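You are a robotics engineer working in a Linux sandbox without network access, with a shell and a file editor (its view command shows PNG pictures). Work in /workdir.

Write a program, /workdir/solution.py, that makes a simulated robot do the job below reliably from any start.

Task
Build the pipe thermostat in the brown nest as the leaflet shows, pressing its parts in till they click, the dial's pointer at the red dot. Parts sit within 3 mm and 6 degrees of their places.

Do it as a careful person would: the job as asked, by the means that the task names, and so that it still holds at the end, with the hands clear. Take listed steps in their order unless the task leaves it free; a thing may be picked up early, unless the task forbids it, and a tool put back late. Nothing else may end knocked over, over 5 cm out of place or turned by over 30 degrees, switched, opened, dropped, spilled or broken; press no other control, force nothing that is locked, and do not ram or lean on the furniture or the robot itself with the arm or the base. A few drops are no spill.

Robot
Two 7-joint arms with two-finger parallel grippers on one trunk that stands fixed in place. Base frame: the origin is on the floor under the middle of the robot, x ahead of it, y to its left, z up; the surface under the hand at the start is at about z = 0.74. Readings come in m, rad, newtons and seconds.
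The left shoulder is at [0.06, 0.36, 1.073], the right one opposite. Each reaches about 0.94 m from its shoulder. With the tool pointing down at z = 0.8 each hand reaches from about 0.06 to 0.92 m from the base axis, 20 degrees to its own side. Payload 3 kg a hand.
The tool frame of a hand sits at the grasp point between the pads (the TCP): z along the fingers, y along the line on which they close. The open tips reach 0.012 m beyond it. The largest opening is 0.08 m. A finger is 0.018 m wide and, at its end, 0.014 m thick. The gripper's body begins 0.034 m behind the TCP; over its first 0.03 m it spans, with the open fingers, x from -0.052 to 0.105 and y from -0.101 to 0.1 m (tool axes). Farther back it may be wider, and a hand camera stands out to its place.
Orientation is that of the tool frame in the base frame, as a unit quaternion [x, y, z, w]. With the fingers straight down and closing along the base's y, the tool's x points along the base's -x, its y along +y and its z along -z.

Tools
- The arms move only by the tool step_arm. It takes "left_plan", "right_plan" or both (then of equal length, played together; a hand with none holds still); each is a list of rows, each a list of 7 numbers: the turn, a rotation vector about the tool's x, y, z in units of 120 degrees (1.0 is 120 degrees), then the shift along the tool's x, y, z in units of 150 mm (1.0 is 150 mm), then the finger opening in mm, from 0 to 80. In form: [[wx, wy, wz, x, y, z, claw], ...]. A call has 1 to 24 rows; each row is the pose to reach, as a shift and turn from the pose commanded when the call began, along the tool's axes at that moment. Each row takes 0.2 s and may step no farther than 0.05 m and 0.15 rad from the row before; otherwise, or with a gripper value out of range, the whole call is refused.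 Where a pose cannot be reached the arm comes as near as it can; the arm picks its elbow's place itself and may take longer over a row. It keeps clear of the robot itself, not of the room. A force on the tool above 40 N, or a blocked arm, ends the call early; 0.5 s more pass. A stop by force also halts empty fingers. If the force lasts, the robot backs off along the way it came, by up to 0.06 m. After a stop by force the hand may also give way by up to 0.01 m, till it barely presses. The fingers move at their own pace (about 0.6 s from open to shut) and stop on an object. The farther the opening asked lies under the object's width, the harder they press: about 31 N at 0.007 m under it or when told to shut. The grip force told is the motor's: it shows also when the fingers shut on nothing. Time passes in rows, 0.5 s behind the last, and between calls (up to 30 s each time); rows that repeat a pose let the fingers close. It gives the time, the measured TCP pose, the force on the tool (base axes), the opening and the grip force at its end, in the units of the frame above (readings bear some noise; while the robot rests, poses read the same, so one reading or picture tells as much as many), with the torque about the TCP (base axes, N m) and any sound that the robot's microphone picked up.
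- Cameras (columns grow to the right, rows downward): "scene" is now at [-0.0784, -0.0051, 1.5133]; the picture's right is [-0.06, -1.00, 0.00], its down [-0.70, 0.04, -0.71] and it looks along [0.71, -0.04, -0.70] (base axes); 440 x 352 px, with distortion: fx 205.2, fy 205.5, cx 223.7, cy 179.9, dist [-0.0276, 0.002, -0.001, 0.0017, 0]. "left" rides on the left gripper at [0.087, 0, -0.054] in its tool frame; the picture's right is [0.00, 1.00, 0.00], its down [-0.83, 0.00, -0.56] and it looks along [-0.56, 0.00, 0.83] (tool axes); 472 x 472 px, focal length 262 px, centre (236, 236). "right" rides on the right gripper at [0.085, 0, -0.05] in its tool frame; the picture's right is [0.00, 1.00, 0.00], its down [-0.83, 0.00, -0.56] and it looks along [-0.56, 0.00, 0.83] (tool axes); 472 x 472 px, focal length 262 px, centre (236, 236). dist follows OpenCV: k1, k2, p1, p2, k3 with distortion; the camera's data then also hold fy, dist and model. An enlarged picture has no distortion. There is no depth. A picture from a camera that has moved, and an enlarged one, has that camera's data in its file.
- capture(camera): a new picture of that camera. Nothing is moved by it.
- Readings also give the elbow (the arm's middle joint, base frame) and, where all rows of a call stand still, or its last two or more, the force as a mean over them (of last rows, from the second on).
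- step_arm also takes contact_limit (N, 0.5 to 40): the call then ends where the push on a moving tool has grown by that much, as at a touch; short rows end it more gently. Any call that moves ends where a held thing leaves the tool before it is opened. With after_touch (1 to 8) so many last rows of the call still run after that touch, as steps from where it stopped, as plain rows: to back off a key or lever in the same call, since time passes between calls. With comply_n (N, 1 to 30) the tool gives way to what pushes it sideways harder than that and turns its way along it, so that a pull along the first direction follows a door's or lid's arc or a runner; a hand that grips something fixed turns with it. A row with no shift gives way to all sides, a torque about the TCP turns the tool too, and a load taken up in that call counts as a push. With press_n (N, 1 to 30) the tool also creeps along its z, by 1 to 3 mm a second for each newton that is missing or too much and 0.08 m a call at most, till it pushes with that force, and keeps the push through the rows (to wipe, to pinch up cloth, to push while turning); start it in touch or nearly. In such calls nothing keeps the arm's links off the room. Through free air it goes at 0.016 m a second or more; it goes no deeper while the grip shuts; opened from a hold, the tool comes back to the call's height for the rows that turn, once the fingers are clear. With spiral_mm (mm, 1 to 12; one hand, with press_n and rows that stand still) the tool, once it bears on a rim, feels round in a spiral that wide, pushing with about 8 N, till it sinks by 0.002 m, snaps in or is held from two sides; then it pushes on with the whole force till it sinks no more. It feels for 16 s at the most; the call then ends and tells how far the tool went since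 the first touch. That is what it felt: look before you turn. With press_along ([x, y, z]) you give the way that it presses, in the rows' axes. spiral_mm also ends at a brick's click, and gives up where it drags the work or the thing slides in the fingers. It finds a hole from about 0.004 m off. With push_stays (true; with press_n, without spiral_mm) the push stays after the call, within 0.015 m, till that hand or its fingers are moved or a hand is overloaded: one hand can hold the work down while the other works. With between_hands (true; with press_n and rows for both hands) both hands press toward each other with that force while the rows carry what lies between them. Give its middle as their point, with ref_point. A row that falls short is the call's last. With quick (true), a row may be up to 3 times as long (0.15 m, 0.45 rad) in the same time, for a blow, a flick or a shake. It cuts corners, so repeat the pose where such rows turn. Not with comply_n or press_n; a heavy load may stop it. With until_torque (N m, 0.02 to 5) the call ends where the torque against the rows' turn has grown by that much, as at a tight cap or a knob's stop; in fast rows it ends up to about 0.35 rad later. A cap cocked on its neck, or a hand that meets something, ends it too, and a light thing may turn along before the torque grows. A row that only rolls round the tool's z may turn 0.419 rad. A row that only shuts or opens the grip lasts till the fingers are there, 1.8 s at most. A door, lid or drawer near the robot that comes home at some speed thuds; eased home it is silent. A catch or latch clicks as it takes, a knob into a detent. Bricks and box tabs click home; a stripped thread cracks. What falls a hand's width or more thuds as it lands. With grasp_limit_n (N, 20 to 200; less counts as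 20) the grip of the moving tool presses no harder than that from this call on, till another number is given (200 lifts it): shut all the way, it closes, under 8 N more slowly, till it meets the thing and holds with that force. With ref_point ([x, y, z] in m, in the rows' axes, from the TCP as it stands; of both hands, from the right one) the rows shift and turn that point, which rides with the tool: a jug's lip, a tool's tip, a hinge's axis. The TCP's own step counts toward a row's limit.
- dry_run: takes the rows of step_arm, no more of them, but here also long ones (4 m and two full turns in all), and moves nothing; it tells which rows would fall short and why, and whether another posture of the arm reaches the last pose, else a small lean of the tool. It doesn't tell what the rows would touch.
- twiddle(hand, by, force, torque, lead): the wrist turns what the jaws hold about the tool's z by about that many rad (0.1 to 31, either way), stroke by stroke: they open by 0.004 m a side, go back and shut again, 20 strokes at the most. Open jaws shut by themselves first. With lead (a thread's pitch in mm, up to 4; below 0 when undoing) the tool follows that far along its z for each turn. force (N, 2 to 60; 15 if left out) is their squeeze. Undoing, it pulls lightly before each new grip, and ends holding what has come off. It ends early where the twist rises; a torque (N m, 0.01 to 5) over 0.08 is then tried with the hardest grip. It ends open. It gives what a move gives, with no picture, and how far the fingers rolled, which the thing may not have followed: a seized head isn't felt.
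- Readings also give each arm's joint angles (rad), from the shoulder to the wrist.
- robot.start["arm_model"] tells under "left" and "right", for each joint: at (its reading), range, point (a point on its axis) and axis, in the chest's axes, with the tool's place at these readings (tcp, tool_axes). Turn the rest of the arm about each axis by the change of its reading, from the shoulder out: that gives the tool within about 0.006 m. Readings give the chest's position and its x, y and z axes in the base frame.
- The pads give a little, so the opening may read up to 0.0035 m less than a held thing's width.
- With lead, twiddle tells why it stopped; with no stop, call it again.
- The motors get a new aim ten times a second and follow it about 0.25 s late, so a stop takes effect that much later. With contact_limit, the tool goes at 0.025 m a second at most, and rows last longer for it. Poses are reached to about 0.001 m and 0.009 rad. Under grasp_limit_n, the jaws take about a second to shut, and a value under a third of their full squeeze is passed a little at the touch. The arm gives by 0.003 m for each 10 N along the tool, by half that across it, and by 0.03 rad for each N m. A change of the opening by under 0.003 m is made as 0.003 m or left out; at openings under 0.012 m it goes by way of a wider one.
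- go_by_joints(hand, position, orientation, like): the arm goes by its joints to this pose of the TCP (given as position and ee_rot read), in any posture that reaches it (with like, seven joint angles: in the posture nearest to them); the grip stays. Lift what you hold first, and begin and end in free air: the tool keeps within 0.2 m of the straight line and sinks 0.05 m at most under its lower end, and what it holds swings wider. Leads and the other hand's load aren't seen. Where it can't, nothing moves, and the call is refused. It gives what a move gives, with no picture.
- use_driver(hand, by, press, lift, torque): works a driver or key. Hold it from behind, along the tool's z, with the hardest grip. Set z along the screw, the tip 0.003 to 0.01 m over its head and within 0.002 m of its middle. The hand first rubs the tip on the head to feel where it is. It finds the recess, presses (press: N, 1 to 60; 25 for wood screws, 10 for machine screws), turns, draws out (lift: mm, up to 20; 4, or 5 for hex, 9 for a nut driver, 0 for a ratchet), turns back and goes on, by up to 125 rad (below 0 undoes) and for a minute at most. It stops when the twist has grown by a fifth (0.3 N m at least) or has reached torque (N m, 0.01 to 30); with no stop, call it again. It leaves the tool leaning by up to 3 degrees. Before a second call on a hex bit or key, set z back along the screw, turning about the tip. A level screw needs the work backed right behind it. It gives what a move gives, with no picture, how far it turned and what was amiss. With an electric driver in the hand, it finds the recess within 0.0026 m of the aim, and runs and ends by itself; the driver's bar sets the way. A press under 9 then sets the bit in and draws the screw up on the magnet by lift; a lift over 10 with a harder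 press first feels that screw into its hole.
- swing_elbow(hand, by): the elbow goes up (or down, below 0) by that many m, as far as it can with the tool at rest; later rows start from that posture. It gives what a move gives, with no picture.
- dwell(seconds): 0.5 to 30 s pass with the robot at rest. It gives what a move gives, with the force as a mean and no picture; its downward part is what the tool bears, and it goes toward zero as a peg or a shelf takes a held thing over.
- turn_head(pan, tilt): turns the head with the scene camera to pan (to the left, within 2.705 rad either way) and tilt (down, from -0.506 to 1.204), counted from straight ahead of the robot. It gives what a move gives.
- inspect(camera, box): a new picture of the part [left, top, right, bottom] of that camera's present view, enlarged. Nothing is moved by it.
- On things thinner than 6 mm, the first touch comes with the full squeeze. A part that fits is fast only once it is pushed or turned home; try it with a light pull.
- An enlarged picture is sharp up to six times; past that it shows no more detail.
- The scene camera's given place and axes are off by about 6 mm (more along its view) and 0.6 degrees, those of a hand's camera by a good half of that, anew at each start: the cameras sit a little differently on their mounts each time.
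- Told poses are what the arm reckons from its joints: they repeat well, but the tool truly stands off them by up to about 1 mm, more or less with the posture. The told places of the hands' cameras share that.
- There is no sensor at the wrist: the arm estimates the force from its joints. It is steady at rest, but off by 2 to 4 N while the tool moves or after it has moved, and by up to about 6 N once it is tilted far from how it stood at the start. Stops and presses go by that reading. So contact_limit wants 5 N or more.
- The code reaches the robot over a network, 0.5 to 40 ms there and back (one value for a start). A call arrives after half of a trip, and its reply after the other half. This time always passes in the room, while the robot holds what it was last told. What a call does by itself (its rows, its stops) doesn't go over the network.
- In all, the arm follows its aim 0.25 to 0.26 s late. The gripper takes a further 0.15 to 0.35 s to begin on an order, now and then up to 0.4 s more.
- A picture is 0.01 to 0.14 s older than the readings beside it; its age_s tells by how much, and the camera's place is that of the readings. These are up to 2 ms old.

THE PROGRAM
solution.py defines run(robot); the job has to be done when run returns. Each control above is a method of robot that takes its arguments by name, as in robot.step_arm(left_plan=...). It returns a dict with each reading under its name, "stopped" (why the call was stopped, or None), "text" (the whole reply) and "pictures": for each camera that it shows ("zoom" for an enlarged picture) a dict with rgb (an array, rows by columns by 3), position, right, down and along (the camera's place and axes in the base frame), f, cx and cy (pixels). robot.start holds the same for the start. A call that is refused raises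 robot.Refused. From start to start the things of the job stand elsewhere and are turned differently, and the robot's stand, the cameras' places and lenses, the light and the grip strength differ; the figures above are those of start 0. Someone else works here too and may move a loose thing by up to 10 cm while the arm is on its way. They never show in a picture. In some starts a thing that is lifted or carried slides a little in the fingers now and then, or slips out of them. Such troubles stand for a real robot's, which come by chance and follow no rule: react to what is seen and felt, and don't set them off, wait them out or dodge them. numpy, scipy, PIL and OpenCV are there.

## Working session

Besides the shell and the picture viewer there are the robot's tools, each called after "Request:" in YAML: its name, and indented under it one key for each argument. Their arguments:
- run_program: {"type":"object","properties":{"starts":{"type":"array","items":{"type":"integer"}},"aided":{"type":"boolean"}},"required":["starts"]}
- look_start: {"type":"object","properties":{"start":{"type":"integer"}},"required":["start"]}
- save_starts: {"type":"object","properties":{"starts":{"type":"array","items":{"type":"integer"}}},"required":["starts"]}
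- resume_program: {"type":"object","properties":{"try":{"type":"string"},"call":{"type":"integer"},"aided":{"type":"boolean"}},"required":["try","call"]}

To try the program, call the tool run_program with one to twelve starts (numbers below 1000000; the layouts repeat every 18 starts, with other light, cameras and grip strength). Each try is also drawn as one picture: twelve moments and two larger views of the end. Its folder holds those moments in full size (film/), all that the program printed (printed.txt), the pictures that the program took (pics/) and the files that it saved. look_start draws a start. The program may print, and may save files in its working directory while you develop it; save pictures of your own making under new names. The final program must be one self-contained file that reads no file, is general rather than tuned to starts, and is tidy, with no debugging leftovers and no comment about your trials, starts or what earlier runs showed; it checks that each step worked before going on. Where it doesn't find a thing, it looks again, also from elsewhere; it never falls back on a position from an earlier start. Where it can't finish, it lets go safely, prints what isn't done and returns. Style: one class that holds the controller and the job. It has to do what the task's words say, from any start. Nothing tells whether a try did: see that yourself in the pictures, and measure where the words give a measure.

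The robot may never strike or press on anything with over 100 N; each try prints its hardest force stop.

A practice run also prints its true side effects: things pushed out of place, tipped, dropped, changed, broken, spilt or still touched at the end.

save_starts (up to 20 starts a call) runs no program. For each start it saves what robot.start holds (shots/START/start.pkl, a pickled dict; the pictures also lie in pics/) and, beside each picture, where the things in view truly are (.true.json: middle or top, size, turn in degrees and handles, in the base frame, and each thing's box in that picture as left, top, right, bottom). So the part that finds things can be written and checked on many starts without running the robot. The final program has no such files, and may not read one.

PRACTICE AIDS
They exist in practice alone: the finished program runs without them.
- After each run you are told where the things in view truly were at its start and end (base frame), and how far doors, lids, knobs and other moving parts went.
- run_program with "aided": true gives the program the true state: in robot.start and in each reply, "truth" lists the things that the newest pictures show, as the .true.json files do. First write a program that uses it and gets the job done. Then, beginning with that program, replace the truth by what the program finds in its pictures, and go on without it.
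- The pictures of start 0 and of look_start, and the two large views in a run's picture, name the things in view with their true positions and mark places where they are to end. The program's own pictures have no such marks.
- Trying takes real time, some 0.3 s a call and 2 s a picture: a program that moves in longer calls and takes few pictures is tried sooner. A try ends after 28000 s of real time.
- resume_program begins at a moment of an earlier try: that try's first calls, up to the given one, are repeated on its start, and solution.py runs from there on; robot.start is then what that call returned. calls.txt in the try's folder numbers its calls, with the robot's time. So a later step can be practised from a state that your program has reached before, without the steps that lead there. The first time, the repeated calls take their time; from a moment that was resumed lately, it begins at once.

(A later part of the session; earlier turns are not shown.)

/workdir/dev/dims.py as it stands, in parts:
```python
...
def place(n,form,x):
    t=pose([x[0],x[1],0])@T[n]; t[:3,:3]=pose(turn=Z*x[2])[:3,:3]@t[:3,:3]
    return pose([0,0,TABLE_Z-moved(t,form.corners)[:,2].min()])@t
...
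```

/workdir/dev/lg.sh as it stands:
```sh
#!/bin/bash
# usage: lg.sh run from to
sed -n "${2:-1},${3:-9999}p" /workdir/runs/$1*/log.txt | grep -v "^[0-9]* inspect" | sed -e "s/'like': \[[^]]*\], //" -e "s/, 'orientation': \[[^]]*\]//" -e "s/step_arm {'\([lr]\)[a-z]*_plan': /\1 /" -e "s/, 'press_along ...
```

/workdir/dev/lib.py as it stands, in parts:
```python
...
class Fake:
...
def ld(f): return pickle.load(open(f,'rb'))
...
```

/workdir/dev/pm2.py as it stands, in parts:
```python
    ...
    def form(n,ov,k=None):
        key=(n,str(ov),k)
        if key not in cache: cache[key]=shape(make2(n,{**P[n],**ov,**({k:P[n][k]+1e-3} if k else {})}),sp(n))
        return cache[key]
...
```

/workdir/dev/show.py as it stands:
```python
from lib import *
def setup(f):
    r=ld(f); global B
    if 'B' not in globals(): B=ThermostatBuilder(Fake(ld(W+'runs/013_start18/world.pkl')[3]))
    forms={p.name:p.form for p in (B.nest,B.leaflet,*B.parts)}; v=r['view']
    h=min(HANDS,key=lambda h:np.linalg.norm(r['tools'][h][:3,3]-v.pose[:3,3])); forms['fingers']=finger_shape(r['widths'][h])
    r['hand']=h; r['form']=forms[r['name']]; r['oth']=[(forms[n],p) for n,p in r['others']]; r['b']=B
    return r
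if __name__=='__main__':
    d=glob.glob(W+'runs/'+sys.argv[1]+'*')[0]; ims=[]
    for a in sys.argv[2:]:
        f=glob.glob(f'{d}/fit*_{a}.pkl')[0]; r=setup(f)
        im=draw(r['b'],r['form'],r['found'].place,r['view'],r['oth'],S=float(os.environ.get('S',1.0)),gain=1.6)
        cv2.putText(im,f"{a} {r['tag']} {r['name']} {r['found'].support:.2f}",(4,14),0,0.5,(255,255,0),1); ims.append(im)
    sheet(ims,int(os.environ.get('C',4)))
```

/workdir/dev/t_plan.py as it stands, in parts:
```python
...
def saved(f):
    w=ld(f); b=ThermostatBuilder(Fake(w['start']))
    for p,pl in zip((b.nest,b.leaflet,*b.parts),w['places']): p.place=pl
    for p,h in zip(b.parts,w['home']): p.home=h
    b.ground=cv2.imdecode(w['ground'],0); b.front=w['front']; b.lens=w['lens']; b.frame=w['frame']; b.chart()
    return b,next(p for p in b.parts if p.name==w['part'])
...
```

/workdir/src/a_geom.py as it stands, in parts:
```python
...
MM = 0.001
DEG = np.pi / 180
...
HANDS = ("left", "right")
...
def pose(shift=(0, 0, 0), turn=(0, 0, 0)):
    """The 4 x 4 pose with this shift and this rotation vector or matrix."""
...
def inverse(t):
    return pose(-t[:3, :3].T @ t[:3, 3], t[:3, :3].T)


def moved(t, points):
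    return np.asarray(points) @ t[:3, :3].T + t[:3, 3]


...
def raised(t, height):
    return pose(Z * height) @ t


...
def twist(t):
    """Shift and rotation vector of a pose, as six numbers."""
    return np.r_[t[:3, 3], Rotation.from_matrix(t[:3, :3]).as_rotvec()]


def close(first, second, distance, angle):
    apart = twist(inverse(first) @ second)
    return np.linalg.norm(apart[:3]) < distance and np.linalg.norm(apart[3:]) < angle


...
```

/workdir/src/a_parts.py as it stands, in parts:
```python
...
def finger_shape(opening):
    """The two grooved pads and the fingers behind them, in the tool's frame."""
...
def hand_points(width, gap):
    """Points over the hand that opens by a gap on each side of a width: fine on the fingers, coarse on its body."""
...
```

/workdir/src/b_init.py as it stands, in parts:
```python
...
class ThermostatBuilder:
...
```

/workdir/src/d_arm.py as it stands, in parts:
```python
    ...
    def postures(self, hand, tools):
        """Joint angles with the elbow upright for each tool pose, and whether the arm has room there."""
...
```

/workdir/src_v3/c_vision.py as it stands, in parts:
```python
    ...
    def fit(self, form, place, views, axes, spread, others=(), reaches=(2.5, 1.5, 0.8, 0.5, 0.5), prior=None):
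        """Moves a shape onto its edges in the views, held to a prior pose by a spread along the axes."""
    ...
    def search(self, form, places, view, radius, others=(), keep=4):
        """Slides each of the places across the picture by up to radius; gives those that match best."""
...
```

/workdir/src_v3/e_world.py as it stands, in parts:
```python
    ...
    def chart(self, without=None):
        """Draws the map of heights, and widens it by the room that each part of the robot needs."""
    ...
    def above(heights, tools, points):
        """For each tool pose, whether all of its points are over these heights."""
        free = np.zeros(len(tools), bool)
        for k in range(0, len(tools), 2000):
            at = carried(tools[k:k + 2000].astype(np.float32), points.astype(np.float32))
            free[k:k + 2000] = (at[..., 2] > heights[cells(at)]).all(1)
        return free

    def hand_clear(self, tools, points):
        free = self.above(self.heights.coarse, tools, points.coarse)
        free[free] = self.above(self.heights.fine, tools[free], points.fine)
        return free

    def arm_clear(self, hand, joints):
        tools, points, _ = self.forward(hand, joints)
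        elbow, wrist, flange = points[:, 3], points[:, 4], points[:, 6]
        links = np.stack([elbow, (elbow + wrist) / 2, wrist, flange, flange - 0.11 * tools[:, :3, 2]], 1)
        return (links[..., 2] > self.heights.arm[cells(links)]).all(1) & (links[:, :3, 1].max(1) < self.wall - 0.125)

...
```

```bash
cd /workdir; W=170 dev/lg.sh 029_start66 352 432; echo .....;  W=170 dev/lg.sh 029_start72 270 300
```

```text
237 r 5 [0, 0, 0, 0, 0, 0, 0.0]} -> t392.4 [788.6, -285.6, 763.1] F[2.2, 0.9, -0.4] w19.6 g28 
238 r 7 [0, 0, 0, 0, 0, -50, 0.0]} -> t394.4 [788.4, -286.1, 813.2] F[0.8, 0.5, -0.6] w19.6 g28 
## fit239_58 refit_load grommet s0.99 n83 [0.41, -0.08, -0.87, -0.02, 0.58, -0.01]
## dest seat
240 r go [0.77, -0.066, 0.832]} -> t398.5 [770.1, -66.2, 832.1] F[0.2, 0.5, -1.0] w19.6 g28 
## fit241_59 refit_load grommet s0.94 n48 [0.38, -0.02, -0.31, 0.05, 0.99, -0.16]
## fit242_60 refit_work nest s0.97 n140 [0.1, 0.24, 0.39, 0.05, 0.02, 0.12]
## fit242_61 refit_work base shell s0.81 n162 [0.21, 0.01, 0.01, 0, 0, 0.02]
243 r 7 [0, 0, 0, -0.4, 0, -50, 0.0]} -> t400.7 [770.2, -66.6, 881.4] F[-0.9, 0.3, 0.0] w19.6 g28 
## fit244_62 refit_load grommet s0.99 n68 [-0.05, -0.01, 0.08, -0.04, -0.38, -0.08]
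## dest seat
245 r go [0.77, -0.066, 0.831]} -> t402.0 [770.6, -66.3, 831.2] F[0.4, 0.9, -0.1] w19.6 g28 
## fit246_63 refit_load grommet s0.88 n54 [2.93, -0.09, -2.58, -0.02, 7.8, 0.01]
## fit247_64 refit_work nest s0.95 n137 [0, -0.03, -0.02, 0.07, 0.05, -0.15]
## fit247_65 refit_work base shell s0.79 n162 [0.27, -0.06, 0.01, 0, 0, 0.0]
248 r 7 [0, 0, 0, -0.9, 0, -50, 0.0]} -> t404.3 [770, -66.6, 882.2] F[1.0, 1.2, -0.7] w19.6 g28 
## fit249_66 refit_load grommet s1.00 n68 [-2.43, 0.04, 2.13, 0.11, -6.45, 0.02]
## dest [0.602 0.002 0.74 ]
250 r go [0.602, 0.002, 0.812]} -> t407.1 [601.9, 2.0, 813.1] F[-0.1, -0.4, -0.3] w19.6 g28 
## fit251_67 refit_load grommet s1.00 n88 [-0.54, 0.06, 0.47, -0.08, -1.35, 0.07]
252 r 11 [0, 0, 0, 0, 0, 42.0, 0.0], contact_limit: 8} -> t409.9 [601.8, 2.1, 770.7] F[0.7, 2.2, -0.5] w19.6 g28 
253 r 5 [0, 0, 0, 0, 0, 9.0, 0.0], contact_limit: 6} -> t411.8 [602.1, 2.2, 762.7] F[-0.5, 1.9, 0.6] w19.6 g28 stopped in row 5 (right hand): the force on the tool change
254 r 1 [0, 0, 0, 0.3, 0.1, 1.3, 0.0], contact_limit: 6} -> t412.5 [602.1, 2.2, 762.7] F[-1.2, 1.4, 3.1] w19.6 g28 
255 r go [0.602, 0.002, 0.763]} -> t413.3 [602.1, 2.2, 762.7] F[-0.6, 1.8, 1.2] w19.6 g28 
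256 r 5 [0, 0, 0, 0, 0, 0, 27.6]} -> t415.2 [602.1, 2.2, 762.7] F[-0.5, 1.9, 0.6] w27.6 g0 
257 r 7 [0, 0, 0, 0, 0, -50, 27.6]} -> t417.1 [602.0, 2.1, 813.2] F[1.2, -0.1, -2.2] w27.6 g0 
## plan grommet right w20 tilt -0 yaw -150 seat {}
258 r 5 [0, 0, 0, 0, 0, 0, 26.0]} -> t418.9 [602.1, 2.2, 813.0] F[1.1, -0.2, -2.3] w27.6 g0 
259 r go [0.602, 0.002, 0.813]} -> t421.7 [601.7, 1.5, 812.5] F[-0.2, 1.3, -0.5] w27.6 g0 
260 r go [0.601, 0.002, 0.812]} -> t424.5 [601.0, 2.3, 812.7] F[1.1, 2.2, -2.4] w27.6 g0 
## fit261_68 look_again grommet s0.99 n153 [-0.15, 0.68, 1.02, 0.01, -0.05, 0.23]
262 r 3 [0, 0, -0.2, 0.2, -0.7, 14.0, 26.0]} -> t425.7 [601.6, 2.3, 798.8] F[-0.1, 0.1, -1.7] w27.6 g0 
263 r 9 [0, 0, 0, 0, 0, 35.0, 26.0], contact_limit: 8} -> t428.0 [600.8, 2.4, 763.3] F[-0.2, 1.7, 0.0] w27.6 g0 
264 r 5 [0, 0, 0, 0, 0, 0, 0.0]} -> t429.8 [600.8, 2.4, 763.3] F[-0.1, 1.7, -0.2] w19.6 g28 
265 r 7 [0, 0, 0, 0, 0, -50, 0.0]} -> t431.7 [601.0, 2.0, 813.5] F[-0.3, 0.4, -2.6] w19.6 g28 
## fit266_69 refit_load grommet s0.93 n81 [-3.34, 0.01, 3.24, -0.03, 5.37, 0.01]
## dest [0.602 0.002 0.74 ]
267 r go [0.602, 0.002, 0.816]} -> t432.7 [602.0, 2.2, 815.6] F[-0.6, 0.4, -2.3] w19.6 g28 
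## fit268_70 refit_load grommet s0.83 n82 [-1.25, 0.46, 1.1, 0.13, 2.71, -0.05]
269 r 11 [-0.1, -8.1, 0, 6.9, -0.5, 42.4, 0.0], contact_limit: 8} -> t435.6 [607.6, 6.2, 773.0] F[0.6, 0.1, 0.3] w19.6 g28 
270 r 5 [0, 0, 0, 1.3, 0, 8.9, 0.0], contact_limit: 6} -> t437.2 [607.7, 6.0, 764.3] F[0.6, 1.4, 0.4] w19.6 g28 
271 r go [0.608, 0.006, 0.764]} -> t437.9 [607.7, 6.0, 764.1] F[0.6, 1.3, 0.3] w19.6 g28 
272 r 5 [0, 0, 0, 0, 0, 0, 27.6]} -> t439.8 [607.7, 6.0, 764.1] F[0.6, 1.3, 0.4] w27.6 g0 
273 r 7 [0, 0, 0, -6.9, 0, -49.5, 27.6]} -> t441.8 [607.7, 6.5, 813.6] F[0.4, 1.9, -1.6] w27.6 g0 
## plan grommet right w20 tilt 0 yaw 30 seat {}
274 r 5 [0, 0, 0, 0, 0, 0, 26.0]} -> t443.5 [607.8, 6.6, 814.0] F[0.4, 1.8, -1.3] w27.6 g0 
275 r go [0.605, 0.006, 0.814]} -> t446.4 [604.7, 6.3, 813.9] F[0.4, -0.4, 0.5] w27.6 g0 
276 r go [0.602, 0.002, 0.814]} -> t449.2 [602.1, 2.4, 814.3] F[0.3, 0.2, -0.9] w27.6 g0 
## fit277_71 look_again grommet s0.99 n154 [3.7, 2.52, 1.24, 0.01, 0.01, 0.34]
278 r 3 [0, 0, -0.3, -4.5, 0.3, 13.8, 26.0]} -> t450.4 [605.8, 5.1, 800.8] F[-0.8, -0.6, 0.5] w27.6 g0 
279 r 9 [0, 0, 0, 0, 0, 35.0, 26.0], contact_limit: 8} -> t452.7 [605.7, 4.9, 765.7] F[-0.6, 0.5, -0.4] w27.6 g0 
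280 r 5 [0, 0, 0, 0, 0, 0, 0.0]} -> t454.4 [605.7, 4.8, 765.7] F[-0.5, 0.8, -0.6] w19.6 g28 
281 r 7 [0, 0, 0, 0, 0, -50, 0.0]} -> t456.3 [605.9, 4.6, 815.5] F[0.2, 0, 0.3] w19.6 g29 
## fit282_72 refit_load grommet s1.00 n94 [0.23, -0.07, -0.15, -0.14, 1.0, 0.11]
## dest seat
283 r go [0.77, -0.066, 0.835]} -> t459.0 [770.5, -66.2, 834.7] F[0.1, 1.6, -0.2] w19.6 g28 
## fit284_73 refit_load grommet s0.99 n53 [2.03, -0.11, -1.76, 0.01, 5.91, 0.14]
## fit285_74 refit_work nest s0.98 n140 [-0.07, -0.31, -0.12, -0.09, 0.03, 0.04]
## fit285_75 refit_work base shell s0.82 n170 [0.24, 0, 0.01, 0, 0, -0.0]
286 r 7 [0, 0, 0, -0.8, 0, -50, 0.0]} -> t461.2 [770, -66.1, 884.7] F[0.7, -0.4, -2.1] w19.6 g28 
## fit287_76 refit_load grommet s0.98 n75 [-1.73, 0.1, 1.51, 0.08, -5.32, -0.2]
## dest seat
288 r go [0.77, -0.066, 0.834]} -> t462.5 [770.6, -65.9, 834.7] F[0.3, 0.2, 0.5] w19.6 g28 
## fit289_77 refit_load grommet s0.95 n45 [-0.07, 0, 0.05, 0, -0.07, -0.01]
.....
## fit178_49 check pilot light s0.97 n49 [0.07, 0.2, 0.47, 0.01, -0.13, -0.51]
## plan grommet right w20 tilt -0 yaw 65 seat {}
179 r 5 [0, 0, 0, 0, 0, 0, 26.0]} -> t284.8 [770.3, -24.8, 832.9] F[1.5, -0.8, -1.1] w26.2 g0 
180 r go [0.662, -0.153, 0.812]} -> t286.9 [661.9, -153.1, 811.8] F[-0.4, -1.9, -1.0] w26.2 g0 
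## fit181_50 look_again grommet s0.98 n150 [-0.62, 1.15, 0.69, -0.03, -0.03, 0.37]
182 r 3 [0, 0, -0.4, -0.8, 1.1, 14.3, 26.0]} -> t288.1 [661.9, -151.1, 797.6] F[-0.3, -0.8, -0.6] w26.2 g0 
183 r 9 [0, 0, 0, 0, 0, 35.0, 26.0], contact_limit: 8} -> t290.4 [661.6, -151.8, 762.1] F[0, -1.8, -1.0] w26.2 g0 
184 r 5 [0, 0, 0, 0, 0, 0, 0.0]} -> t292.4 [661.6, -151.8, 762.3] F[-0.5, -1.5, -0.8] w19.3 g38 
185 r 7 [0, 0, 0, 0, 0, -50, 0.0]} -> t294.3 [661.3, -151.8, 812.1] F[-1.5, -1.1, -0.4] w19.3 g38 
## fit186_51 refit_load grommet s0.97 n80 [0.07, 0.03, -0.42, -0.02, 1.43, 0.02]
## dest seat
## TRAVEL FAILED right [770.28, -66.34, 830.5, 126.82, 126.44, -1.62]
## fit187_52 refit_load grommet s0.96 n80 [-0.01, 0, 0.02, -0.01, 0.15, 0.0]
## dest seat
## TRAVEL FAILED right [770.29, -66.29, 830.51, 126.75, 126.38, -1.8]
## fit188_53 refit_load grommet s0.97 n80 [0.01, 0, -0.01, -0.01, -0.02, -0.0]
## dest seat
## TRAVEL FAILED right [770.29, -66.31, 830.5, 126.77, 126.39, -1.78]
## fit189_54 refit_load grommet s0.96 n80 [0, 0, 0, 0, -0.03, -0.01]
## dest [0.602 0.04  0.74 ]
190 r go [0.602, 0.04, 0.812]} -> t299.3 [601.7, 40.5, 812.3] F[-1.7, -1.6, -1.0] w19.3 g38 
## fit191_55 refit_load grommet s0.85 n82 [-3.55, 0.04, 3.43, -0.01, 5.4, 0.06]
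192 r 10 [0, 0, 0, 0, 0, 38.9, 0.0], contact_limit: 8} -> t301.9 [601.5, 40.3, 773.3] F[-2.0, -2.6, 1.8] w19.3 g38 
193 r 5 [0, 0, 0, 0, 0, 9.0, 0.0], contact_limit: 6} -> t303.4 [601.8, 40.4, 764.6] F[-0.2, -2.0, 0.0] w19.3 g38 
194 r go [0.602, 0.04, 0.765]} -> t304.2 [601.7, 40.4, 764.5] F[-0.7, -1.4, 1.0] w19.3 g38 
```

```bash
cd /workdir/dev; cat show2.py; cat > t_flip.py <<'EOF'
from lib import *
import re
b=None
def others_of(b,d):
    out=[]
    for n,p in d['others']:
        if n=='fingers':
            h=min(HANDS,key=lambda h:np.abs(d['tools'][h]-p).max()); out.append((finger_shape(d['widths'][h]),p))
        else: out.append((next(q.form for q in (b.nest,b.leaflet,*b.parts) if q.name==n),p))
    return out
def builder(run):
    w=ld(sorted(glob.glob(run+'/world*.pkl'))[0]); return ThermostatBuilder(Fake(w['start']))
if __name__=='__main__':
  flip=pose([0,0,0.0188],X*np.pi)
  for run in sorted(sum([glob.glob(W+'runs/'+a+'*') for a in sys.argv[1:]],[])):
    b=b or builder(run); g=b.parts[4]; out=[]
    for f in sorted(glob.glob(run+'/fit*.pkl')):
        d=ld(f)
        if d['name']!='grommet': continue
        o=others_of(b,d); r=d['found']
        t=b.fit(g.form,r.place@flip,[d['view']],d['axes'],d['spread'],o,(1.2,0.8,0.5,0.5))
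        out.append('%s%s %.2f/%.2f e%+.0f%s'%(re.search(r'fit(\d+)',f)[1],d['tag'][:1] if d['tag']!='refit_load' else 'h',r.support,t.support,t.evidence-r.evidence,'*' if t.support>r.support+0.04 else ''))
    print(run[-11:],' '.join(out))
EOF
python t_flip.py 029
```

```text
from show import *
ims=[]
for a in sys.argv[1:]:
    run,i=a.split(':'); raw=i.endswith('r'); i=i.rstrip('r'); r=setup(glob.glob(W+f'runs/{run[:3]}_start{run[4:]}/fit*_{i}.pkl')[0]); S=float(os.environ.get('S',1.0))
    im=cv2.resize((255*(r['view'].rgb/255.)**(1/1.6)).astype('u1'),None,fx=S,fy=S) if raw else draw(r['b'],r['form'],r['found'].place,r['view'],r['oth'],S=S,gain=1.6)
    cv2.putText(im,f"{a} {r['tag']} {r['name']} {r['found'].support:.2f}",(4,14),0,0.5,(255,255,0),1); ims.append(im)
sheet(ims,int(os.environ.get('C',4)))
029_start63 234l 0.99/0.85 e-31 239h 1.00/0.79 e-27 241h 1.00/0.78 e-16 244h 0.99/0.70 e-18 253c 0.94/0.72 e-51
029_start64 231l 1.00/0.86 e-32 236h 0.99/0.79 e-17 239h 0.99/0.79 e-18 242h 0.98/0.71 e-21 251c 0.94/0.69 e-41
029_start65 211l 0.98/0.83 e-31 216h 1.00/0.84 e-30 218h 0.98/0.74 e-21 221h 0.91/0.81 e-15 230c 0.71/0.71 e-19
029_start66 234l 0.98/0.85 e-45 239h 0.99/0.98 e-10 241h 0.94/0.96 e-8 244h 0.99/0.75 e-28 246h 0.88/0.72 e+1 249h 1.00/0.75 e-29 251h 1.00/0.77 e-38 261l 0.99/0.86 e-30 266h 0.93/0.77 e+9 268h 0.83/0.76 e-9 277l 0.99/0.83 e-42 282h 1.00/0.78 e-46 284h 0.99/0.99 e-6 287h 0.98/0.73 e-37 289h 0.95/0.95 e-28 292h 0.80/0.60 e-34 295h 0.99/0.95 e-35 297h 1.00/1.00 e-4 300h 0.97/0.72 e-30 302h 1.00/0.77 e-44 312l 0.98/0.86 e-32 317h 0.63/0.79 e-10* 321h 0.92/0.86 e-14 324h 0.91/0.86 e-9 328h 0.88/0.83 e-4 337l 0.98/0.84 e-29 342h 0.99/0.82 e-27 344h 1.00/0.70 e-28 347h 0.91/0.78 e-22 356c 0.73/0.72 e-13
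029_start67 235l 0.99/0.83 e-38 240h 1.00/0.83 e-22 242h 0.96/0.70 e-24 245h 0.93/0.80 e-21 254c 0.74/0.74 e-17
029_start68 273l 1.00/0.86 e-34 278h 0.99/0.78 e-30 280h 0.99/0.78 e-19 283h 0.99/0.70 e-19 293c 0.97/0.72 e-39
029_start69 270l 0.97/0.84 e-43 275h 1.00/0.84 e-36 277h 1.00/0.74 e-19 280h 0.93/0.84 e-14 290c 0.72/0.73 e-16
029_start71 293l 1.00/0.86 e-34 298h 0.99/0.78 e-25 301h 0.98/0.79 e-44 304h 0.98/0.74 e-0 313c 0.96/0.72 e-43
029_start72 181l 0.98/0.87 e-25 186h 0.97/0.90 e-9 187h 0.96/0.88 e-8 188h 0.97/0.87 e-11 189h 0.96/0.87 e-10 191h 0.85/0.84 e-18 200l 0.98/0.81 e-27 205h 1.00/0.79 e-42 207h 0.98/0.65 e-31 210h 0.84/0.66 e-32 213h 0.99/0.82 e-24 215h 0.89/0.61 e-29 218h 0.83/0.65 e-30 227c 0.56/0.57 e-16
029_start73 210l 0.99/0.86 e-32 215h 1.00/0.76 e-26 217h 0.99/0.77 e-21 220h 0.99/0.76 e-18 221h 0.99/0.76 e-16 222h 0.99/0.77 e-20 236l 0.99/0.94 e+12 259l 0.99/0.99 e-0 264h 1.00/1.00 e+0 269h 0.95/0.95 e+0 277l 0.85/1.00 e-2* 289l 0.84/0.99 e+14* 294h 0.99/0.91 e-9 296h 0.97/0.89 e-11 299h 0.99/0.95 e+8 311c 0.70/0.72 e+15 315l 0.88/0.94 e-20* 328c 0.88/0.93 e-5*
029_start74 217l 0.98/0.84 e-37 222h 0.95/0.77 e-22 224h 0.99/0.72 e-21 227h 0.91/0.80 e-20 236c 0.69/0.69 e-14
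029_start88 253l 0.99/0.86 e-30 258h 0.95/0.83 e-13 260h 0.94/0.83 e-11 269l 0.98/0.91 e-16 274h 1.00/1.00 e-23 276h 1.00/1.00 e-22 279h 1.00/1.00 e-25 289c 0.81/0.81 e-19
```

```bash
cd /workdir/dev; grep -h "## pressed" ../runs/02[1-9]*/log.txt | grep -v "base shell" | awk '{k=$3; c=($0~/NOCLICK/)?"no":"click"; t=($0~/True/)?"T":"F"; n[k" "t" "c]++} END{for(i in n) print i, n[i]}' | sort; grep -l "True NOCLICK" ../runs/02[1-9]*/log.txt | xargs grep -n "True NOCLICK" | grep -v "base shell" | cut -c9-150
cat > t_narrow.py <<'EOF'
from t_flip import *
b=None
def six(t): return np.round(twist(t)*[1000,1000,1000,57.3,57.3,57.3],1)[[0,2,4]].tolist()
for run in sorted(sum([glob.glob(W+'runs/'+a+'*') for a in sys.argv[1:]],[])):
    b=b or builder(run); last=None
    for f in sorted(glob.glob(run+'/fit*.pkl'),key=lambda f:int(f.split('_')[-1][:-4])):
        d=ld(f)
        if d['tag']!='refit_load' or d['name']=='dial': continue
        p=next(q for q in b.parts if q.name==d['name']); r=d['found']; fr=pose(moved(d['place'],p.form.middle),d['axes'])
        rel=lambda x: six(inverse(fr)@x@inverse(d['place'])@fr)
        if np.abs(rel(r.place)).max()<1.5 and r.support>0.6: continue
        t=b.fit(p.form,d['place'],[d['view']],d['axes'],d['spread'],others_of(b,d),(0.8,0.6,0.5,0.5))
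        print(run[-2:],re.search(r'fit(\d+_\d+)',f)[1],p.name[:4],'wide %.2f e%.0f'%(r.support,r.evidence),rel(r.place),'narrow %.2f e%.0f'%(t.support,t.evidence),rel(t.place),'<<<' if not close(t.place,r.place,1.2*MM,2*DEG) else '')
EOF
python t_narrow.py 029 | grep "<<<\|wide 0.[0-5]"
```

```text
cover T click 27
cover T no 1
dial T click 27
dial T no 6
grommet T click 30
grommet T no 2
pilot T click 32
switch F no 2
switch T click 34
terminal T click 34
022_start43/log.txt:494:## pressed dial True NOCLICK part in frame [-0.2, -0.46, -1.62, 1.25, -0.59, -0.57]
022_start43/log.txt:533:## pressed dial True NOCLICK part in frame [-1.14, 0.91, -1.77, 1.08, 0.0, 0.23]
022_start43/log.txt:572:## pressed dial True NOCLICK part in frame [0.17, 0.49, -0.49, -0.16, -0.14, -0.15]
022_start43/log.txt:610:## pressed dial True NOCLICK part in frame [0.36, 0.47, -1.48, 0.88, -1.12, 0.06]
022_start43/log.txt:650:## pressed dial True NOCLICK part in frame [-1.69, -0.06, -1.89, 0.55, 0.22, -0.21]
022_start43/log.txt:690:## pressed dial True NOCLICK part in frame [0.05, 1.6, -3.11, 1.19, -0.86, -0.5]
028_start59/log.txt:1003:## pressed cover True NOCLICK part in frame [-7.62, 1.01, 2.64, 0.03, -2.32, 0.02]
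029_start73/log.txt:452:## pressed grommet True NOCLICK part in frame [-1.81, 0.95, -0.49, 1.2, 0.69, -0.03]
029_start73/log.txt:476:## pressed grommet True NOCLICK part in frame [-1.03, 0.99, 0.52, 0.88, 0.67, -0.06]
63 037_2 term wide 0.93 e40 [-4.1, 0.4, -0.8] narrow 0.64 e3 [-3.5, 1.6, -0.7] <<<
63 111_19 swit wide 0.87 e233 [0.3, 2.5, -0.7] narrow 0.29 e-80 [-0.6, 0.4, 1.4] <<<
66 172_40 pilo wide 0.57 e35 [0.8, -0.5, 0.3] narrow 0.58 e36 [0.8, -0.6, 0.4] 
66 175_41 pilo wide 0.24 e-7 [-1.2, -0.6, -2.0] narrow 0.39 e-8 [-0.6, -0.0, 1.4] <<<
66 176_42 pilo wide 0.39 e-9 [0.2, -0.2, 1.4] narrow 0.38 e-10 [0.2, -0.2, 1.4] 
66 246_63 grom wide 0.88 e42 [2.9, -2.6, 7.8] narrow 0.76 e63 [0.1, -0.1, 0.5] <<<
66 266_69 grom wide 0.93 e53 [-3.3, 3.2, 5.4] narrow 0.93 e90 [-0.5, 0.1, -3.6] <<<
66 284_73 grom wide 0.99 e55 [2.0, -1.8, 5.9] narrow 0.89 e81 [0.3, -0.3, 1.0] <<<
66 297_84 grom wide 1.00 e62 [1.4, -1.2, 4.7] narrow 0.84 e74 [0.3, -0.3, 1.6] <<<
66 321_91 grom wide 0.92 e92 [0.3, -0.3, 6.8] narrow 0.91 e82 [-0.0, 0.1, 0.1] <<<
67 127_28 term wide 0.89 e96 [-0.2, 2.0, -0.7] narrow 0.26 e-17 [-0.4, 0.4, -1.1] <<<
69 117_13 swit wide 0.97 e202 [1.5, 0.2, -0.0] narrow 0.53 e64 [1.0, 0.1, 2.8] <<<
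69 251_49 pilo wide 0.59 e26 [0.7, -0.9, -0.2] narrow 0.59 e23 [0.7, -0.9, -0.1] 
71 036_2 base wide 0.92 e454 [-0.7, 4.4, -2.6] narrow 0.52 e147 [-0.6, 0.5, 1.9] <<<
71 148_30 term wide 0.73 e53 [-0.1, -0.5, -2.9] narrow 0.80 e77 [-0.5, 0.2, -0.2] <<<
71 301_69 grom wide 0.98 e100 [0.1, 2.6, 2.4] narrow 0.41 e5 [-0.1, 0.6, 1.3] <<<
72 164_40 pilo wide 0.45 e13 [0.5, -0.3, -1.0] narrow 0.44 e11 [0.5, -0.2, -0.8] 
72 191_55 grom wide 0.85 e80 [-3.6, 3.4, 5.4] narrow 0.79 e69 [-0.5, 0.5, 2.1] <<<
73 055_5 base wide 0.95 e566 [0.1, 2.6, -0.8] narrow 0.60 e274 [-0.0, 1.2, 0.9] <<<
73 294_70 grom wide 0.99 e57 [-0.6, -0.5, 8.0] narrow 0.81 e61 [0.2, -0.1, 0.8] <<<
74 141_30 term wide 0.89 e116 [0.1, 2.5, 0.2] narrow 0.18 e-46 [0.2, 0.4, 1.6] <<<
88 157_35 term wide 0.58 e49 [0.1, -0.4, 1.2] narrow 0.66 e40 [0.2, -0.1, -2.1] <<<
88 159_36 term wide 0.59 e49 [0.1, -0.1, 0.4] narrow 0.58 e47 [0.1, -0.1, 0.4] 
88 236_55 pilo wide 0.49 e16 [0.5, -0.2, -0.9] narrow 0.48 e18 [0.5, -0.2, -0.8] 
88 314_83 cove wide 0.53 e8 [-0.3, 0.1, -0.1] narrow 0.53 e8 [-0.3, 0.1, -0.1] 
88 318_84 cove wide 0.46 e5 [0.1, -0.1, 0.0] narrow 0.47 e6 [0.1, -0.1, -0.0] 
88 321_87 cove wide 0.54 e9 [0.1, 0.1, 0.2] narrow 0.54 e9 [0.1, 0.1, 0.2] 
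```

```bash
cd /workdir/dev; C=4 S=0.8 python show2.py 029_66:40 029_66:41 029_72:40 029_88:55 029_66:40r 029_66:41r 029_88:84 029_66:73; W=170 ./lg.sh 029_start66 248 275
```

```text
## fit167_39 look_again pilot light s0.94 n76 [-0.03, -1.2, 0.94, 0, 0, 0.0]
168 r 3 [0, 0, 0, 4.4, -1.1, 13.4, 18.0]} -> t272.2 [859.0, -212.9, 792.7] F[-1.1, 1.5, -0.5] w18.2 g0 
169 r 9 [0, 0, 0, 12.0, 0, 32.9, 18.0], contact_limit: 8} -> t274.5 [858.6, -213.4, 757.7] F[-0.6, 0.2, -0.4] w18.2 g0 
170 r 5 [0, 0, 0, 0, 0, 0, 0.0]} -> t276.4 [858.6, -213.4, 757.7] F[-0.5, 0.1, -0.3] w10.5 g28 
171 r 7 [0, 0, 0, -17.1, 0, -47.0, 0.0]} -> t278.4 [858.6, -212.9, 807.7] F[0.4, -0.3, -2.1] w10.5 g28 
## fit172_40 refit_load pilot light s0.57 n37 [0.76, -0.11, -0.54, -0.06, 0.34, -0.32]
## slid? True best 0.83 [0.7, -0.1, -0.52, -0.06, 0.34, -0.32]
## dest [ 0.633 -0.184  0.746]
173 r go [0.75, -0.201, 0.799]} -> t282.7 [750.5, -200.5, 799.3] F[0.1, 0.7, 0.3] w10.5 g29 
174 r go [0.615, -0.184, 0.806]} -> t285.9 [614.9, -184.3, 806.3] F[-0.2, 0.6, -1.3] w10.5 g28 
## fit175_41 refit_load pilot light s0.24 n62 [-1.2, -0.02, -0.62, 0.07, -2.04, 0.43]
## slid? True best 0.47 [0.35, 0.07, 4.57, 0.04, 17.26, 0.06]
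## fit176_42 refit_load pilot light s0.39 n48 [0.19, -0.06, -0.22, -0.03, 1.38, -0.02]
## slid? False best 0.54 [0, 0, 0, 0, 0, 0.0]
## dest None
177 r go [0.615, -0.184, 0.83]} -> t288.7 [615.2, -184.4, 830.3] F[-0.5, 0.4, 0.2] w10.5 g28 
178 r 24 [0, 0, 0, 24.6, 0, 67.7, 0.0], contact_limit: 6} -> t294.0 [615.1, -183.9, 757.6] F[-0.8, 0.1, -0.1] w10.5 g28 
179 r 7 [0, 0, 0, 6.2, 0, 16.9, 0.0], contact_limit: 6} -> t295.1 [615.5, -183.8, 757.3] F[-0.7, -0.3, 0.2] w10.5 g28 stopped in row 3 (right hand): the force on the tool
180 r 6 [-0.1, 0.1, -0.3, 5.5, 0.2, 16.4, 0.0], contact_limit: 6} -> t296.1 [615.6, -183.6, 757.4] F[-0.8, -0.1, -0.3] w10.5 g28 stopped in row 3 (right hand): the force 
181 r go [0.616, -0.184, 0.757]} -> t296.8 [615.6, -183.6, 757.4] F[-0.9, -0.1, -0.2] w10.5 g28 
182 r 5 [0, 0, 0, 0, 0, 0, 18.5]} -> t298.6 [615.6, -183.6, 757.5] F[-0.8, -0.1, -0.2] w18.5 g0 
183 r 7 [0, 0, 0, -17.2, 0, -46.9, 18.5]} -> t300.5 [615.3, -184.0, 807.1] F[-0.5, 0.2, -0.4] w18.5 g0 
184 r go [0.666, -0.238, 0.916]} -> t303.2 [666.0, -238.1, 915.7] F[-0.7, 2.5, -0.2] w18.5 g0 
185 r go [0.69, -0.3, 1.03]} -> t305.9 [690, -299.9, 1030.1] F[0.1, 0.8, 0.1] w18.5 g0 
```

View /workdir/view/m.png

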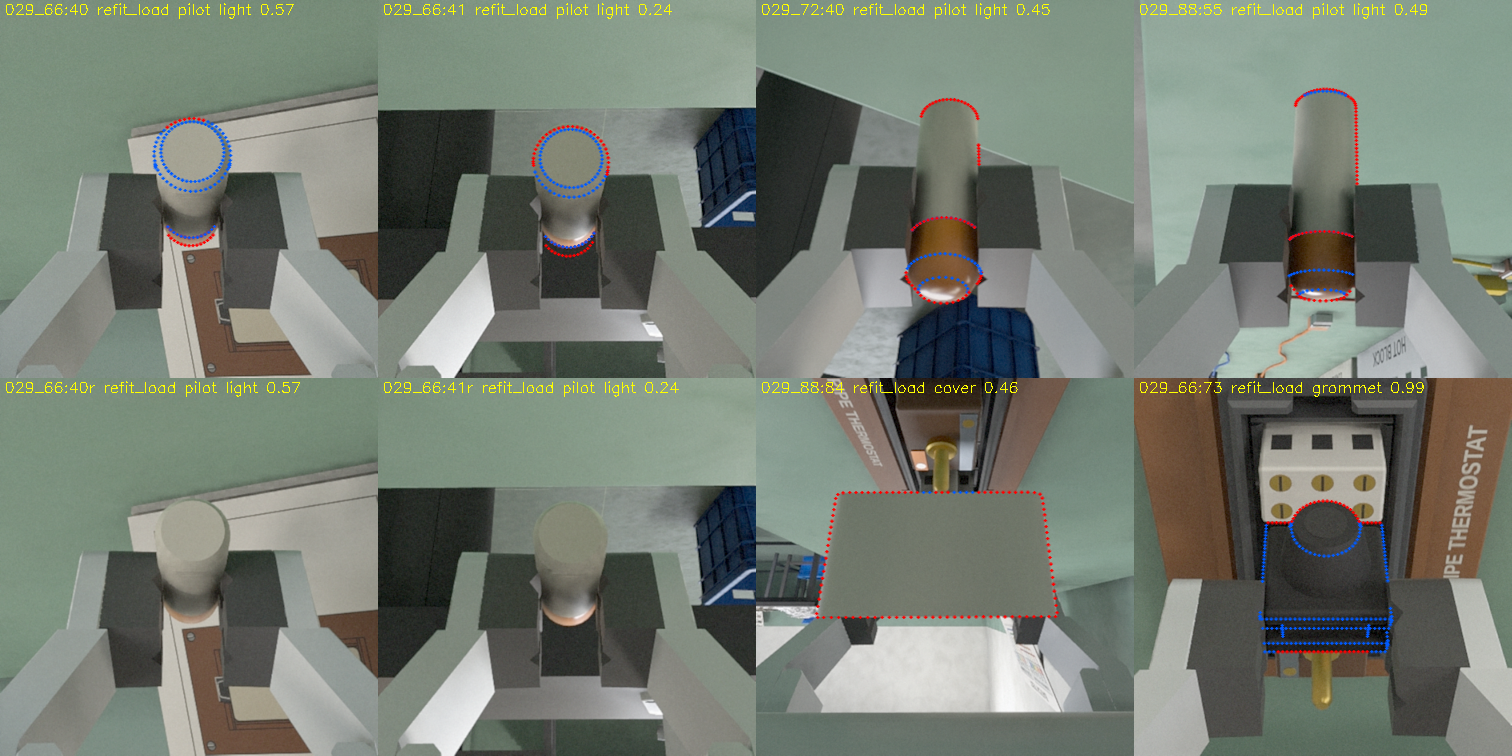

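```bash
cd /workdir/dev; W=170 ./lg.sh 029_start88 492 560 | grep -v "^[0-9]* [lr] go"; cat > t_trav2.py <<'EOF'
from t_plan import *
def why(f,hand,six_):
    b,p=saved(W+'runs/'+f); p.place=None; b.chart(); t=pose(np.array(six_[:3])*MM,np.array(six_[3:])*DEG)
    for dz in (-0.05,-0.03,0,0.03,0.05):
        j,r=b.postures(hand,raised(t,dz)); pts=hand_points(19.4,0)
        print(dz,np.round(j[0],2),r,b.arm_clear(hand,j),b.hand_clear(raised(t,dz)[None],pts),b.above(b.heights.transit,raised(t,dz)[None],np.vstack([pts.fine,pts.coarse])))
print(sorted(os.path.basename(f) for f in glob.glob(W+'runs/029_start7[23]/world*')))
why('029_start72/world178.pkl','right',[770.28, -66.34, 830.5, 126.82, 126.44, -1.62])
why('029_start73/world207.pkl','right',[770.63, 31.18, 833.82, -122.68, -122.14, -9.99])
EOF
python t_trav2.py
```

```text
## fit329_91 refit_work base shell s0.16 n11 [0.11, -0.16, 0.01, 0, 0, -0.06]
## fit330_92 check cover s0.95 n294 [-0.11, -0.33, 0.2, 0.03, -0.02, 0.03]
## plan dial right w31 tilt -25 yaw 29 seat {}
332 r 5 [0, 0, 0, 0, 0, 0, 37.4]} -> t541.6 [400.1, -360, 1000.0] F[0.4, 2.3, -1.7] w36.9 g0 
## fit334_93 look_again dial s0.95 n195 [3.01, -3.35, 0.93, 0.02, 0.02, -0.64]
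## fit334_94 look_again dial s0.95 n195 [-0.04, -0.01, 0.03, 0.01, 0.03, -0.07]
335 r 3 [0.2, 0, 0.6, 5.0, -4.4, 13.2, 37.4]} -> t546.5 [834.6, -315.8, 791.2] F[-0.6, -0.3, -2.1] w36.9 g0 
336 r 9 [0, 0, 0, 14.8, 0, 31.7, 37.4], contact_limit: 8} -> t548.8 [834.0, -315.6, 755.5] F[-2.0, 1.5, -1.0] w36.9 g0 
337 r 5 [0, 0, 0, 0, 0, 0, 0.0]} -> t550.7 [834.0, -315.7, 755.5] F[-2.0, 1.5, -0.9] w30.4 g38 
338 r 7 [0, 0, 0, -21.1, 0, -45.3, 0.0]} -> t552.6 [833.6, -315.3, 806.1] F[-2.6, 1.3, -0.6] w30.4 g38 
## fit339_95 refit_load dial s0.97 n68 [-0.54, -0.05, 0.02, -0.01, 0.31, -0.01]
## fit339_96 refit_load dial s0.99 n67 [-0.06, -0.03, 0.06, 0.07, 0.05, -0.05]
## dest seat
## fit341_97 refit_load dial s0.88 n68 [-0.11, 0.01, 0.13, -0.05, 0.11, 0.05]
## fit341_98 refit_load dial s0.92 n66 [-0.04, 0.02, 0.05, -0.09, 0.05, 0.05]
## fit342_99 refit_work nest s0.96 n119 [-1.3, -0.19, 0.41, 0.08, 0.04, -0.66]
## fit342_100 refit_work cover s0.99 n260 [0.33, -0.43, -0.07, -0.01, 0, -0.03]
343 r 10 [0.2, -0.1, 0.6, 13.2, 0.2, 25.3, 0.0], contact_limit: 8} -> t559.8 [816.2, 57.7, 825.8] F[-0.2, 0.8, -1.2] w30.4 g38 
## fit344_101 refit_load dial s0.81 n68 [-0.04, 0.03, 0.02, -0.04, -0.03, 0.08]
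## fit344_102 refit_load dial s0.87 n66 [-0.02, 0.03, 0.01, -0.09, -0.05, 0.06]
## fit345_103 refit_work nest s0.95 n135 [-0.18, -0.74, 0.16, 0.1, 0.03, 0.04]
## fit345_104 refit_work cover s0.98 n233 [0.37, -0.22, -0.04, 0, 0.01, -0.02]
346 r 6 [10.9, 0.1, 22.8, 4.4, 1.5, 8.7, 0.0], contact_limit: 8} -> t562.3 [815.1, 58.9, 815.7] F[-2.1, 1.3, -0.9] w30.4 g38 
347 r 9 [0, 0, 0, 5.6, 0, 11.7, 0.0], contact_limit: 6} -> t564.6 [815.5, 58.7, 803.9] F[-0.4, -0.7, 1.4] w30.4 g38 
348 r 12 [0, 0, 0, 0, 0, 0, 0.0], press_n: 28, comply_n: 3} -> t567.5 [816.7, 59.6, 801.8] F[0.3, 0.1, 27.9] w30.4 g39 heard: snap
## pressed dial True click part in frame [-1.16, 1.83, -2.23, 1.34, 0.59, -0.11]
350 r 5 [0, 0, 0, 0, 0, 0, 38.4]} -> t570.4 [816.3, 59.7, 802.0] F[-1.5, -0.1, 0.4] w38.4 g0 
351 r 7 [0, 0, 0, -22.6, 0, -44.6, 38.4]} -> t572.3 [816.6, 59.5, 851.9] F[-0.7, 0.5, -0.8] w38.4 g0 
## fit352_105 refit_work nest s0.92 n108 [0.5, 1.11, -0.98, 0.05, -0.02, -0.01]
## fit352_106 refit_work cover s0.98 n207 [0.37, -0.87, 0.07, 0.01, 0.01, -0.14]
## fit353_107 check dial s0.90 n194 [0.14, -0.16, -0.51, 0.16, 0.84, -22.92]
## fit353_108 check dial s0.90 n215 [-0.15, -0.02, 0.1, -0.25, 0.09, -0.73]
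## plan dial left w31 tilt -9 yaw -54 seat {}
## ADJUST dial
355 l 5 [0, 0, 0, 0, 0, 0, 37.4]} -> t579.5 [400.1, 360.1, 999.8] F[-1.4, -1.3, -1.4] w37.6 g0 
## fit357_109 look_again dial s0.86 n225 [0.21, -0.03, 0.48, 0, -0.01, -3.47]
## fit357_110 look_again dial s0.87 n225 [-0.04, 0.01, 0.03, 0.01, -0.01, 0.24]
358 l 3 [0.5, 0, 3.4, 2.1, 0.2, 14.4, 37.4]} -> t585.3 [819.9, 61.9, 839.8] F[-0.6, -0.4, -0.9] w37.6 g0 
359 l 9 [0, 0, 0, 5.6, 0, 34.6, 37.4], contact_limit: 8} -> t587.6 [819.5, 61.6, 803.9] F[-1.8, 0.1, 0.0] w37.6 g0 
360 l 5 [0, 0, 0, 0, 0, 0, 0.0]} -> t589.5 [819.5, 61.6, 804.0] F[-1.6, 0.1, 0.2] w30.8 g38 
361 l 6 [-4.2, -0.1, -26.1, -0.1, -0.6, 0, 0.0]} -> t591.3 [819.2, 61.2, 804.1] F[-1.7, -0.8, -0.9] w30.4 g38 
363 l 5 [0, 0, 0, 0, 0, 0, 38.8]} -> t593.9 [819.1, 61.3, 804.0] F[-1.2, -0.7, -0.7] w38.4 g0 
364 l 7 [0, 0, 0, -8.1, 0, -49.3, 38.8]} -> t595.8 [818.8, 61.4, 853.6] F[0, -0.8, -0.2] w38.4 g0 
## fit365_111 refit_work nest s0.79 n159 [0.17, -0.71, 0.93, -0.13, 0.1, 0.52]
## fit365_112 refit_work cover s0.99 n233 [-0.04, 0.01, 0.07, -0.03, 0, 0.42]
## fit366_113 check dial s0.93 n202 [0.08, -0.04, -0.82, 0.42, 0.2, -5.84]
## fit366_114 check dial s0.93 n202 [0.04, -0.03, -0.05, 0.06, 0.05, 0.07]
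## plan dial left w31 tilt 9 yaw 145 seat {}
## ADJUST dial
367 l 5 [0, 0, 0, 0, 0, 0, 37.4]} -> t599.0 [818.9, 61.4, 853.6] F[-0.1, -0.7, -0.2] w38.4 g0 
['world027.pkl', 'world028.pkl', 'world043.pkl', 'world049.pkl', 'world067.pkl', 'world067.pkl', 'world085.pkl', 'world091.pkl', 'world107.pkl', 'world110.pkl', 'world122.pkl', 'world133.pkl', 'world138.pkl', 'world154.pkl', 'world162.pkl', 'world178.pkl', 'world180.pkl', 'world196.pkl', 'world206.pkl', 'world227.pkl', 'world233.pkl', 'world253.pkl', 'world255.pkl', 'world274.pkl', 'world286.pkl', 'world311.pkl', 'world328.pkl', 'world353.pkl']
-0.05 [ 0.4   1.11  0.    1.06 -0.03  0.98  1.98] [False] [ True] [ True] [False]
-0.03 [ 0.4   1.07  0.    1.08 -0.03  1.    1.98] [False] [ True] [ True] [ True]
0 [ 0.4   1.02  0.    1.1  -0.03  1.03  1.98] [False] [ True] [ True] [ True]
0.03 [ 0.4   0.97  0.    1.11 -0.02  1.07  1.98] [False] [ True] [ True] [ True]
0.05 [ 0.4   0.94  0.    1.11 -0.02  1.1   1.98] [False] [ True] [ True] [ True]Traceback (most recent call last):
  File "/workdir/dev/t_trav2.py", line 9, in <module>
    why('029_start73/world207.pkl','right',[770.63, 31.18, 833.82, -122.68, -122.14, -9.99])
    ~~~^^^^^^^^^^^^^^^^^^^^^^^^^^^^^^^^^^^^^^^^^^^^^^^^^^^^^^^^^^^^^^^^^^^^^^^^^^^^^^^^^^^^^
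  File "/workdir/dev/t_trav2.py", line 3, in why
    b,p=saved(W+'runs/'+f); p.place=None; b.chart(); t=pose(np.array(six_[:3])*MM,np.array(six_[3:])*DEG)
        ~~~~~^^^^^^^^^^^^^
  File "/workdir/dev/t_plan.py", line 12, in saved
    w=ld(f); b=ThermostatBuilder(Fake(w['start']))
  File "/workdir/dev/lib.py", line 17, in ld
    def ld(f): return pickle.load(open(f,'rb'))
                                  ~~~~^^^^^^^^
FileNotFoundError: [Errno 2] No such file or directory: '/workdir/runs/029_start73/world207.pkl'
```

```bash
cd /workdir/dev; sed -i 's/world207/world206/' t_trav2.py; python t_trav2.py | tail -5;  W=170 ./lg.sh 029_start88 48 75
```

```text
-0.05 [0.48 1.3  0.   0.72 0.17 1.05 1.97] [ True] [ True] [ True] [False]
-0.03 [0.48 1.25 0.   0.77 0.17 1.05 1.97] [ True] [ True] [ True] [ True]
0 [0.47 1.19 0.   0.81 0.16 1.08 1.98] [False] [ True] [ True] [ True]
0.03 [0.47 1.13 0.   0.83 0.16 1.11 1.98] [False] [ True] [ True] [ True]
0.05 [0.47 1.11 0.   0.83 0.16 1.14 1.99] [False] [ True] [ True] [ True]
## rec terminal block [0.723 0.341 0.75 ] 0.015 0.93
## survey True []
## plan base shell left w45 tilt 10 yaw -113 bench {}
29 l 5 [0, 0, 0, 0, 0, 0, 57.4]} -> t35.0 [690.4, 300, 1029.9] F[-1.6, -0.2, -1.1] w57.8 g0 
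30 l go [0.849, 0.361, 0.813]} -> t38.4 [849.3, 361.2, 813.2] F[-0.5, -1.2, 0.2] w57.8 g0 
## fit031_0 look_again base shell s0.81 n291 [-0.2, -0.61, 0.37, -0.08, 0.03, -0.02]
32 l 3 [0, -0.1, 0, -3.2, 0.1, 14.3, 57.4]} -> t39.7 [849.0, 360.8, 798.2] F[-1.2, -1.1, 0.4] w57.8 g0 
33 l 9 [0, 0, 0, -6.0, 0, 34.5, 57.4], contact_limit: 8} -> t42.0 [848.9, 360.5, 763.0] F[-0.7, -0.1, -0.3] w57.8 g0 
34 l 5 [0, 0, 0, 0, 0, 0, 0.0]} -> t44.3 [849.0, 360.2, 763.8] F[0.2, -0.7, 1.7] w44.1 g38 
35 l 7 [0, 0, 0, 8.6, 0, -49.2, 0.0]} -> t46.2 [849.5, 360, 813.3] F[0.4, 0.6, -2.8] w44.1 g38 
## fit036_1 refit_load base shell s0.96 n261 [0.24, -0.01, 0.34, -0.11, -0.2, 0.04]
## dest [0.684 0.465 0.74 ]
## TRAVEL FAILED left [684.0, 465.92, 813.96, 122.06, -122.06, 10.68]
## fit037_2 refit_load base shell s0.96 n260 [-0.01, 0, 0.02, -0.11, 0, -0.04]
## dest [0.684 0.465 0.74 ]
## TRAVEL FAILED left [684.0, 465.92, 814.03, 122.06, -122.06, 10.68]
## fit038_3 refit_load base shell s0.96 n259 [-0.02, 0.02, 0.07, -0.09, 0.06, -0.02]
## dest [0.684 0.465 0.74 ]
## TRAVEL FAILED left [684.0, 465.92, 814.07, 122.06, -122.06, 10.68]
## fit039_4 refit_load base shell s0.96 n253 [-0.01, 0, 0.01, -0.05, -0.01, -0.03]
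## dest [0.679 0.47  0.74 ]
40 l go [0.68, 0.47, 0.814]} -> t50.8 [679.7, 470, 813.9] F[-1.0, 0.3, -0.5] w44.1 g38 
```

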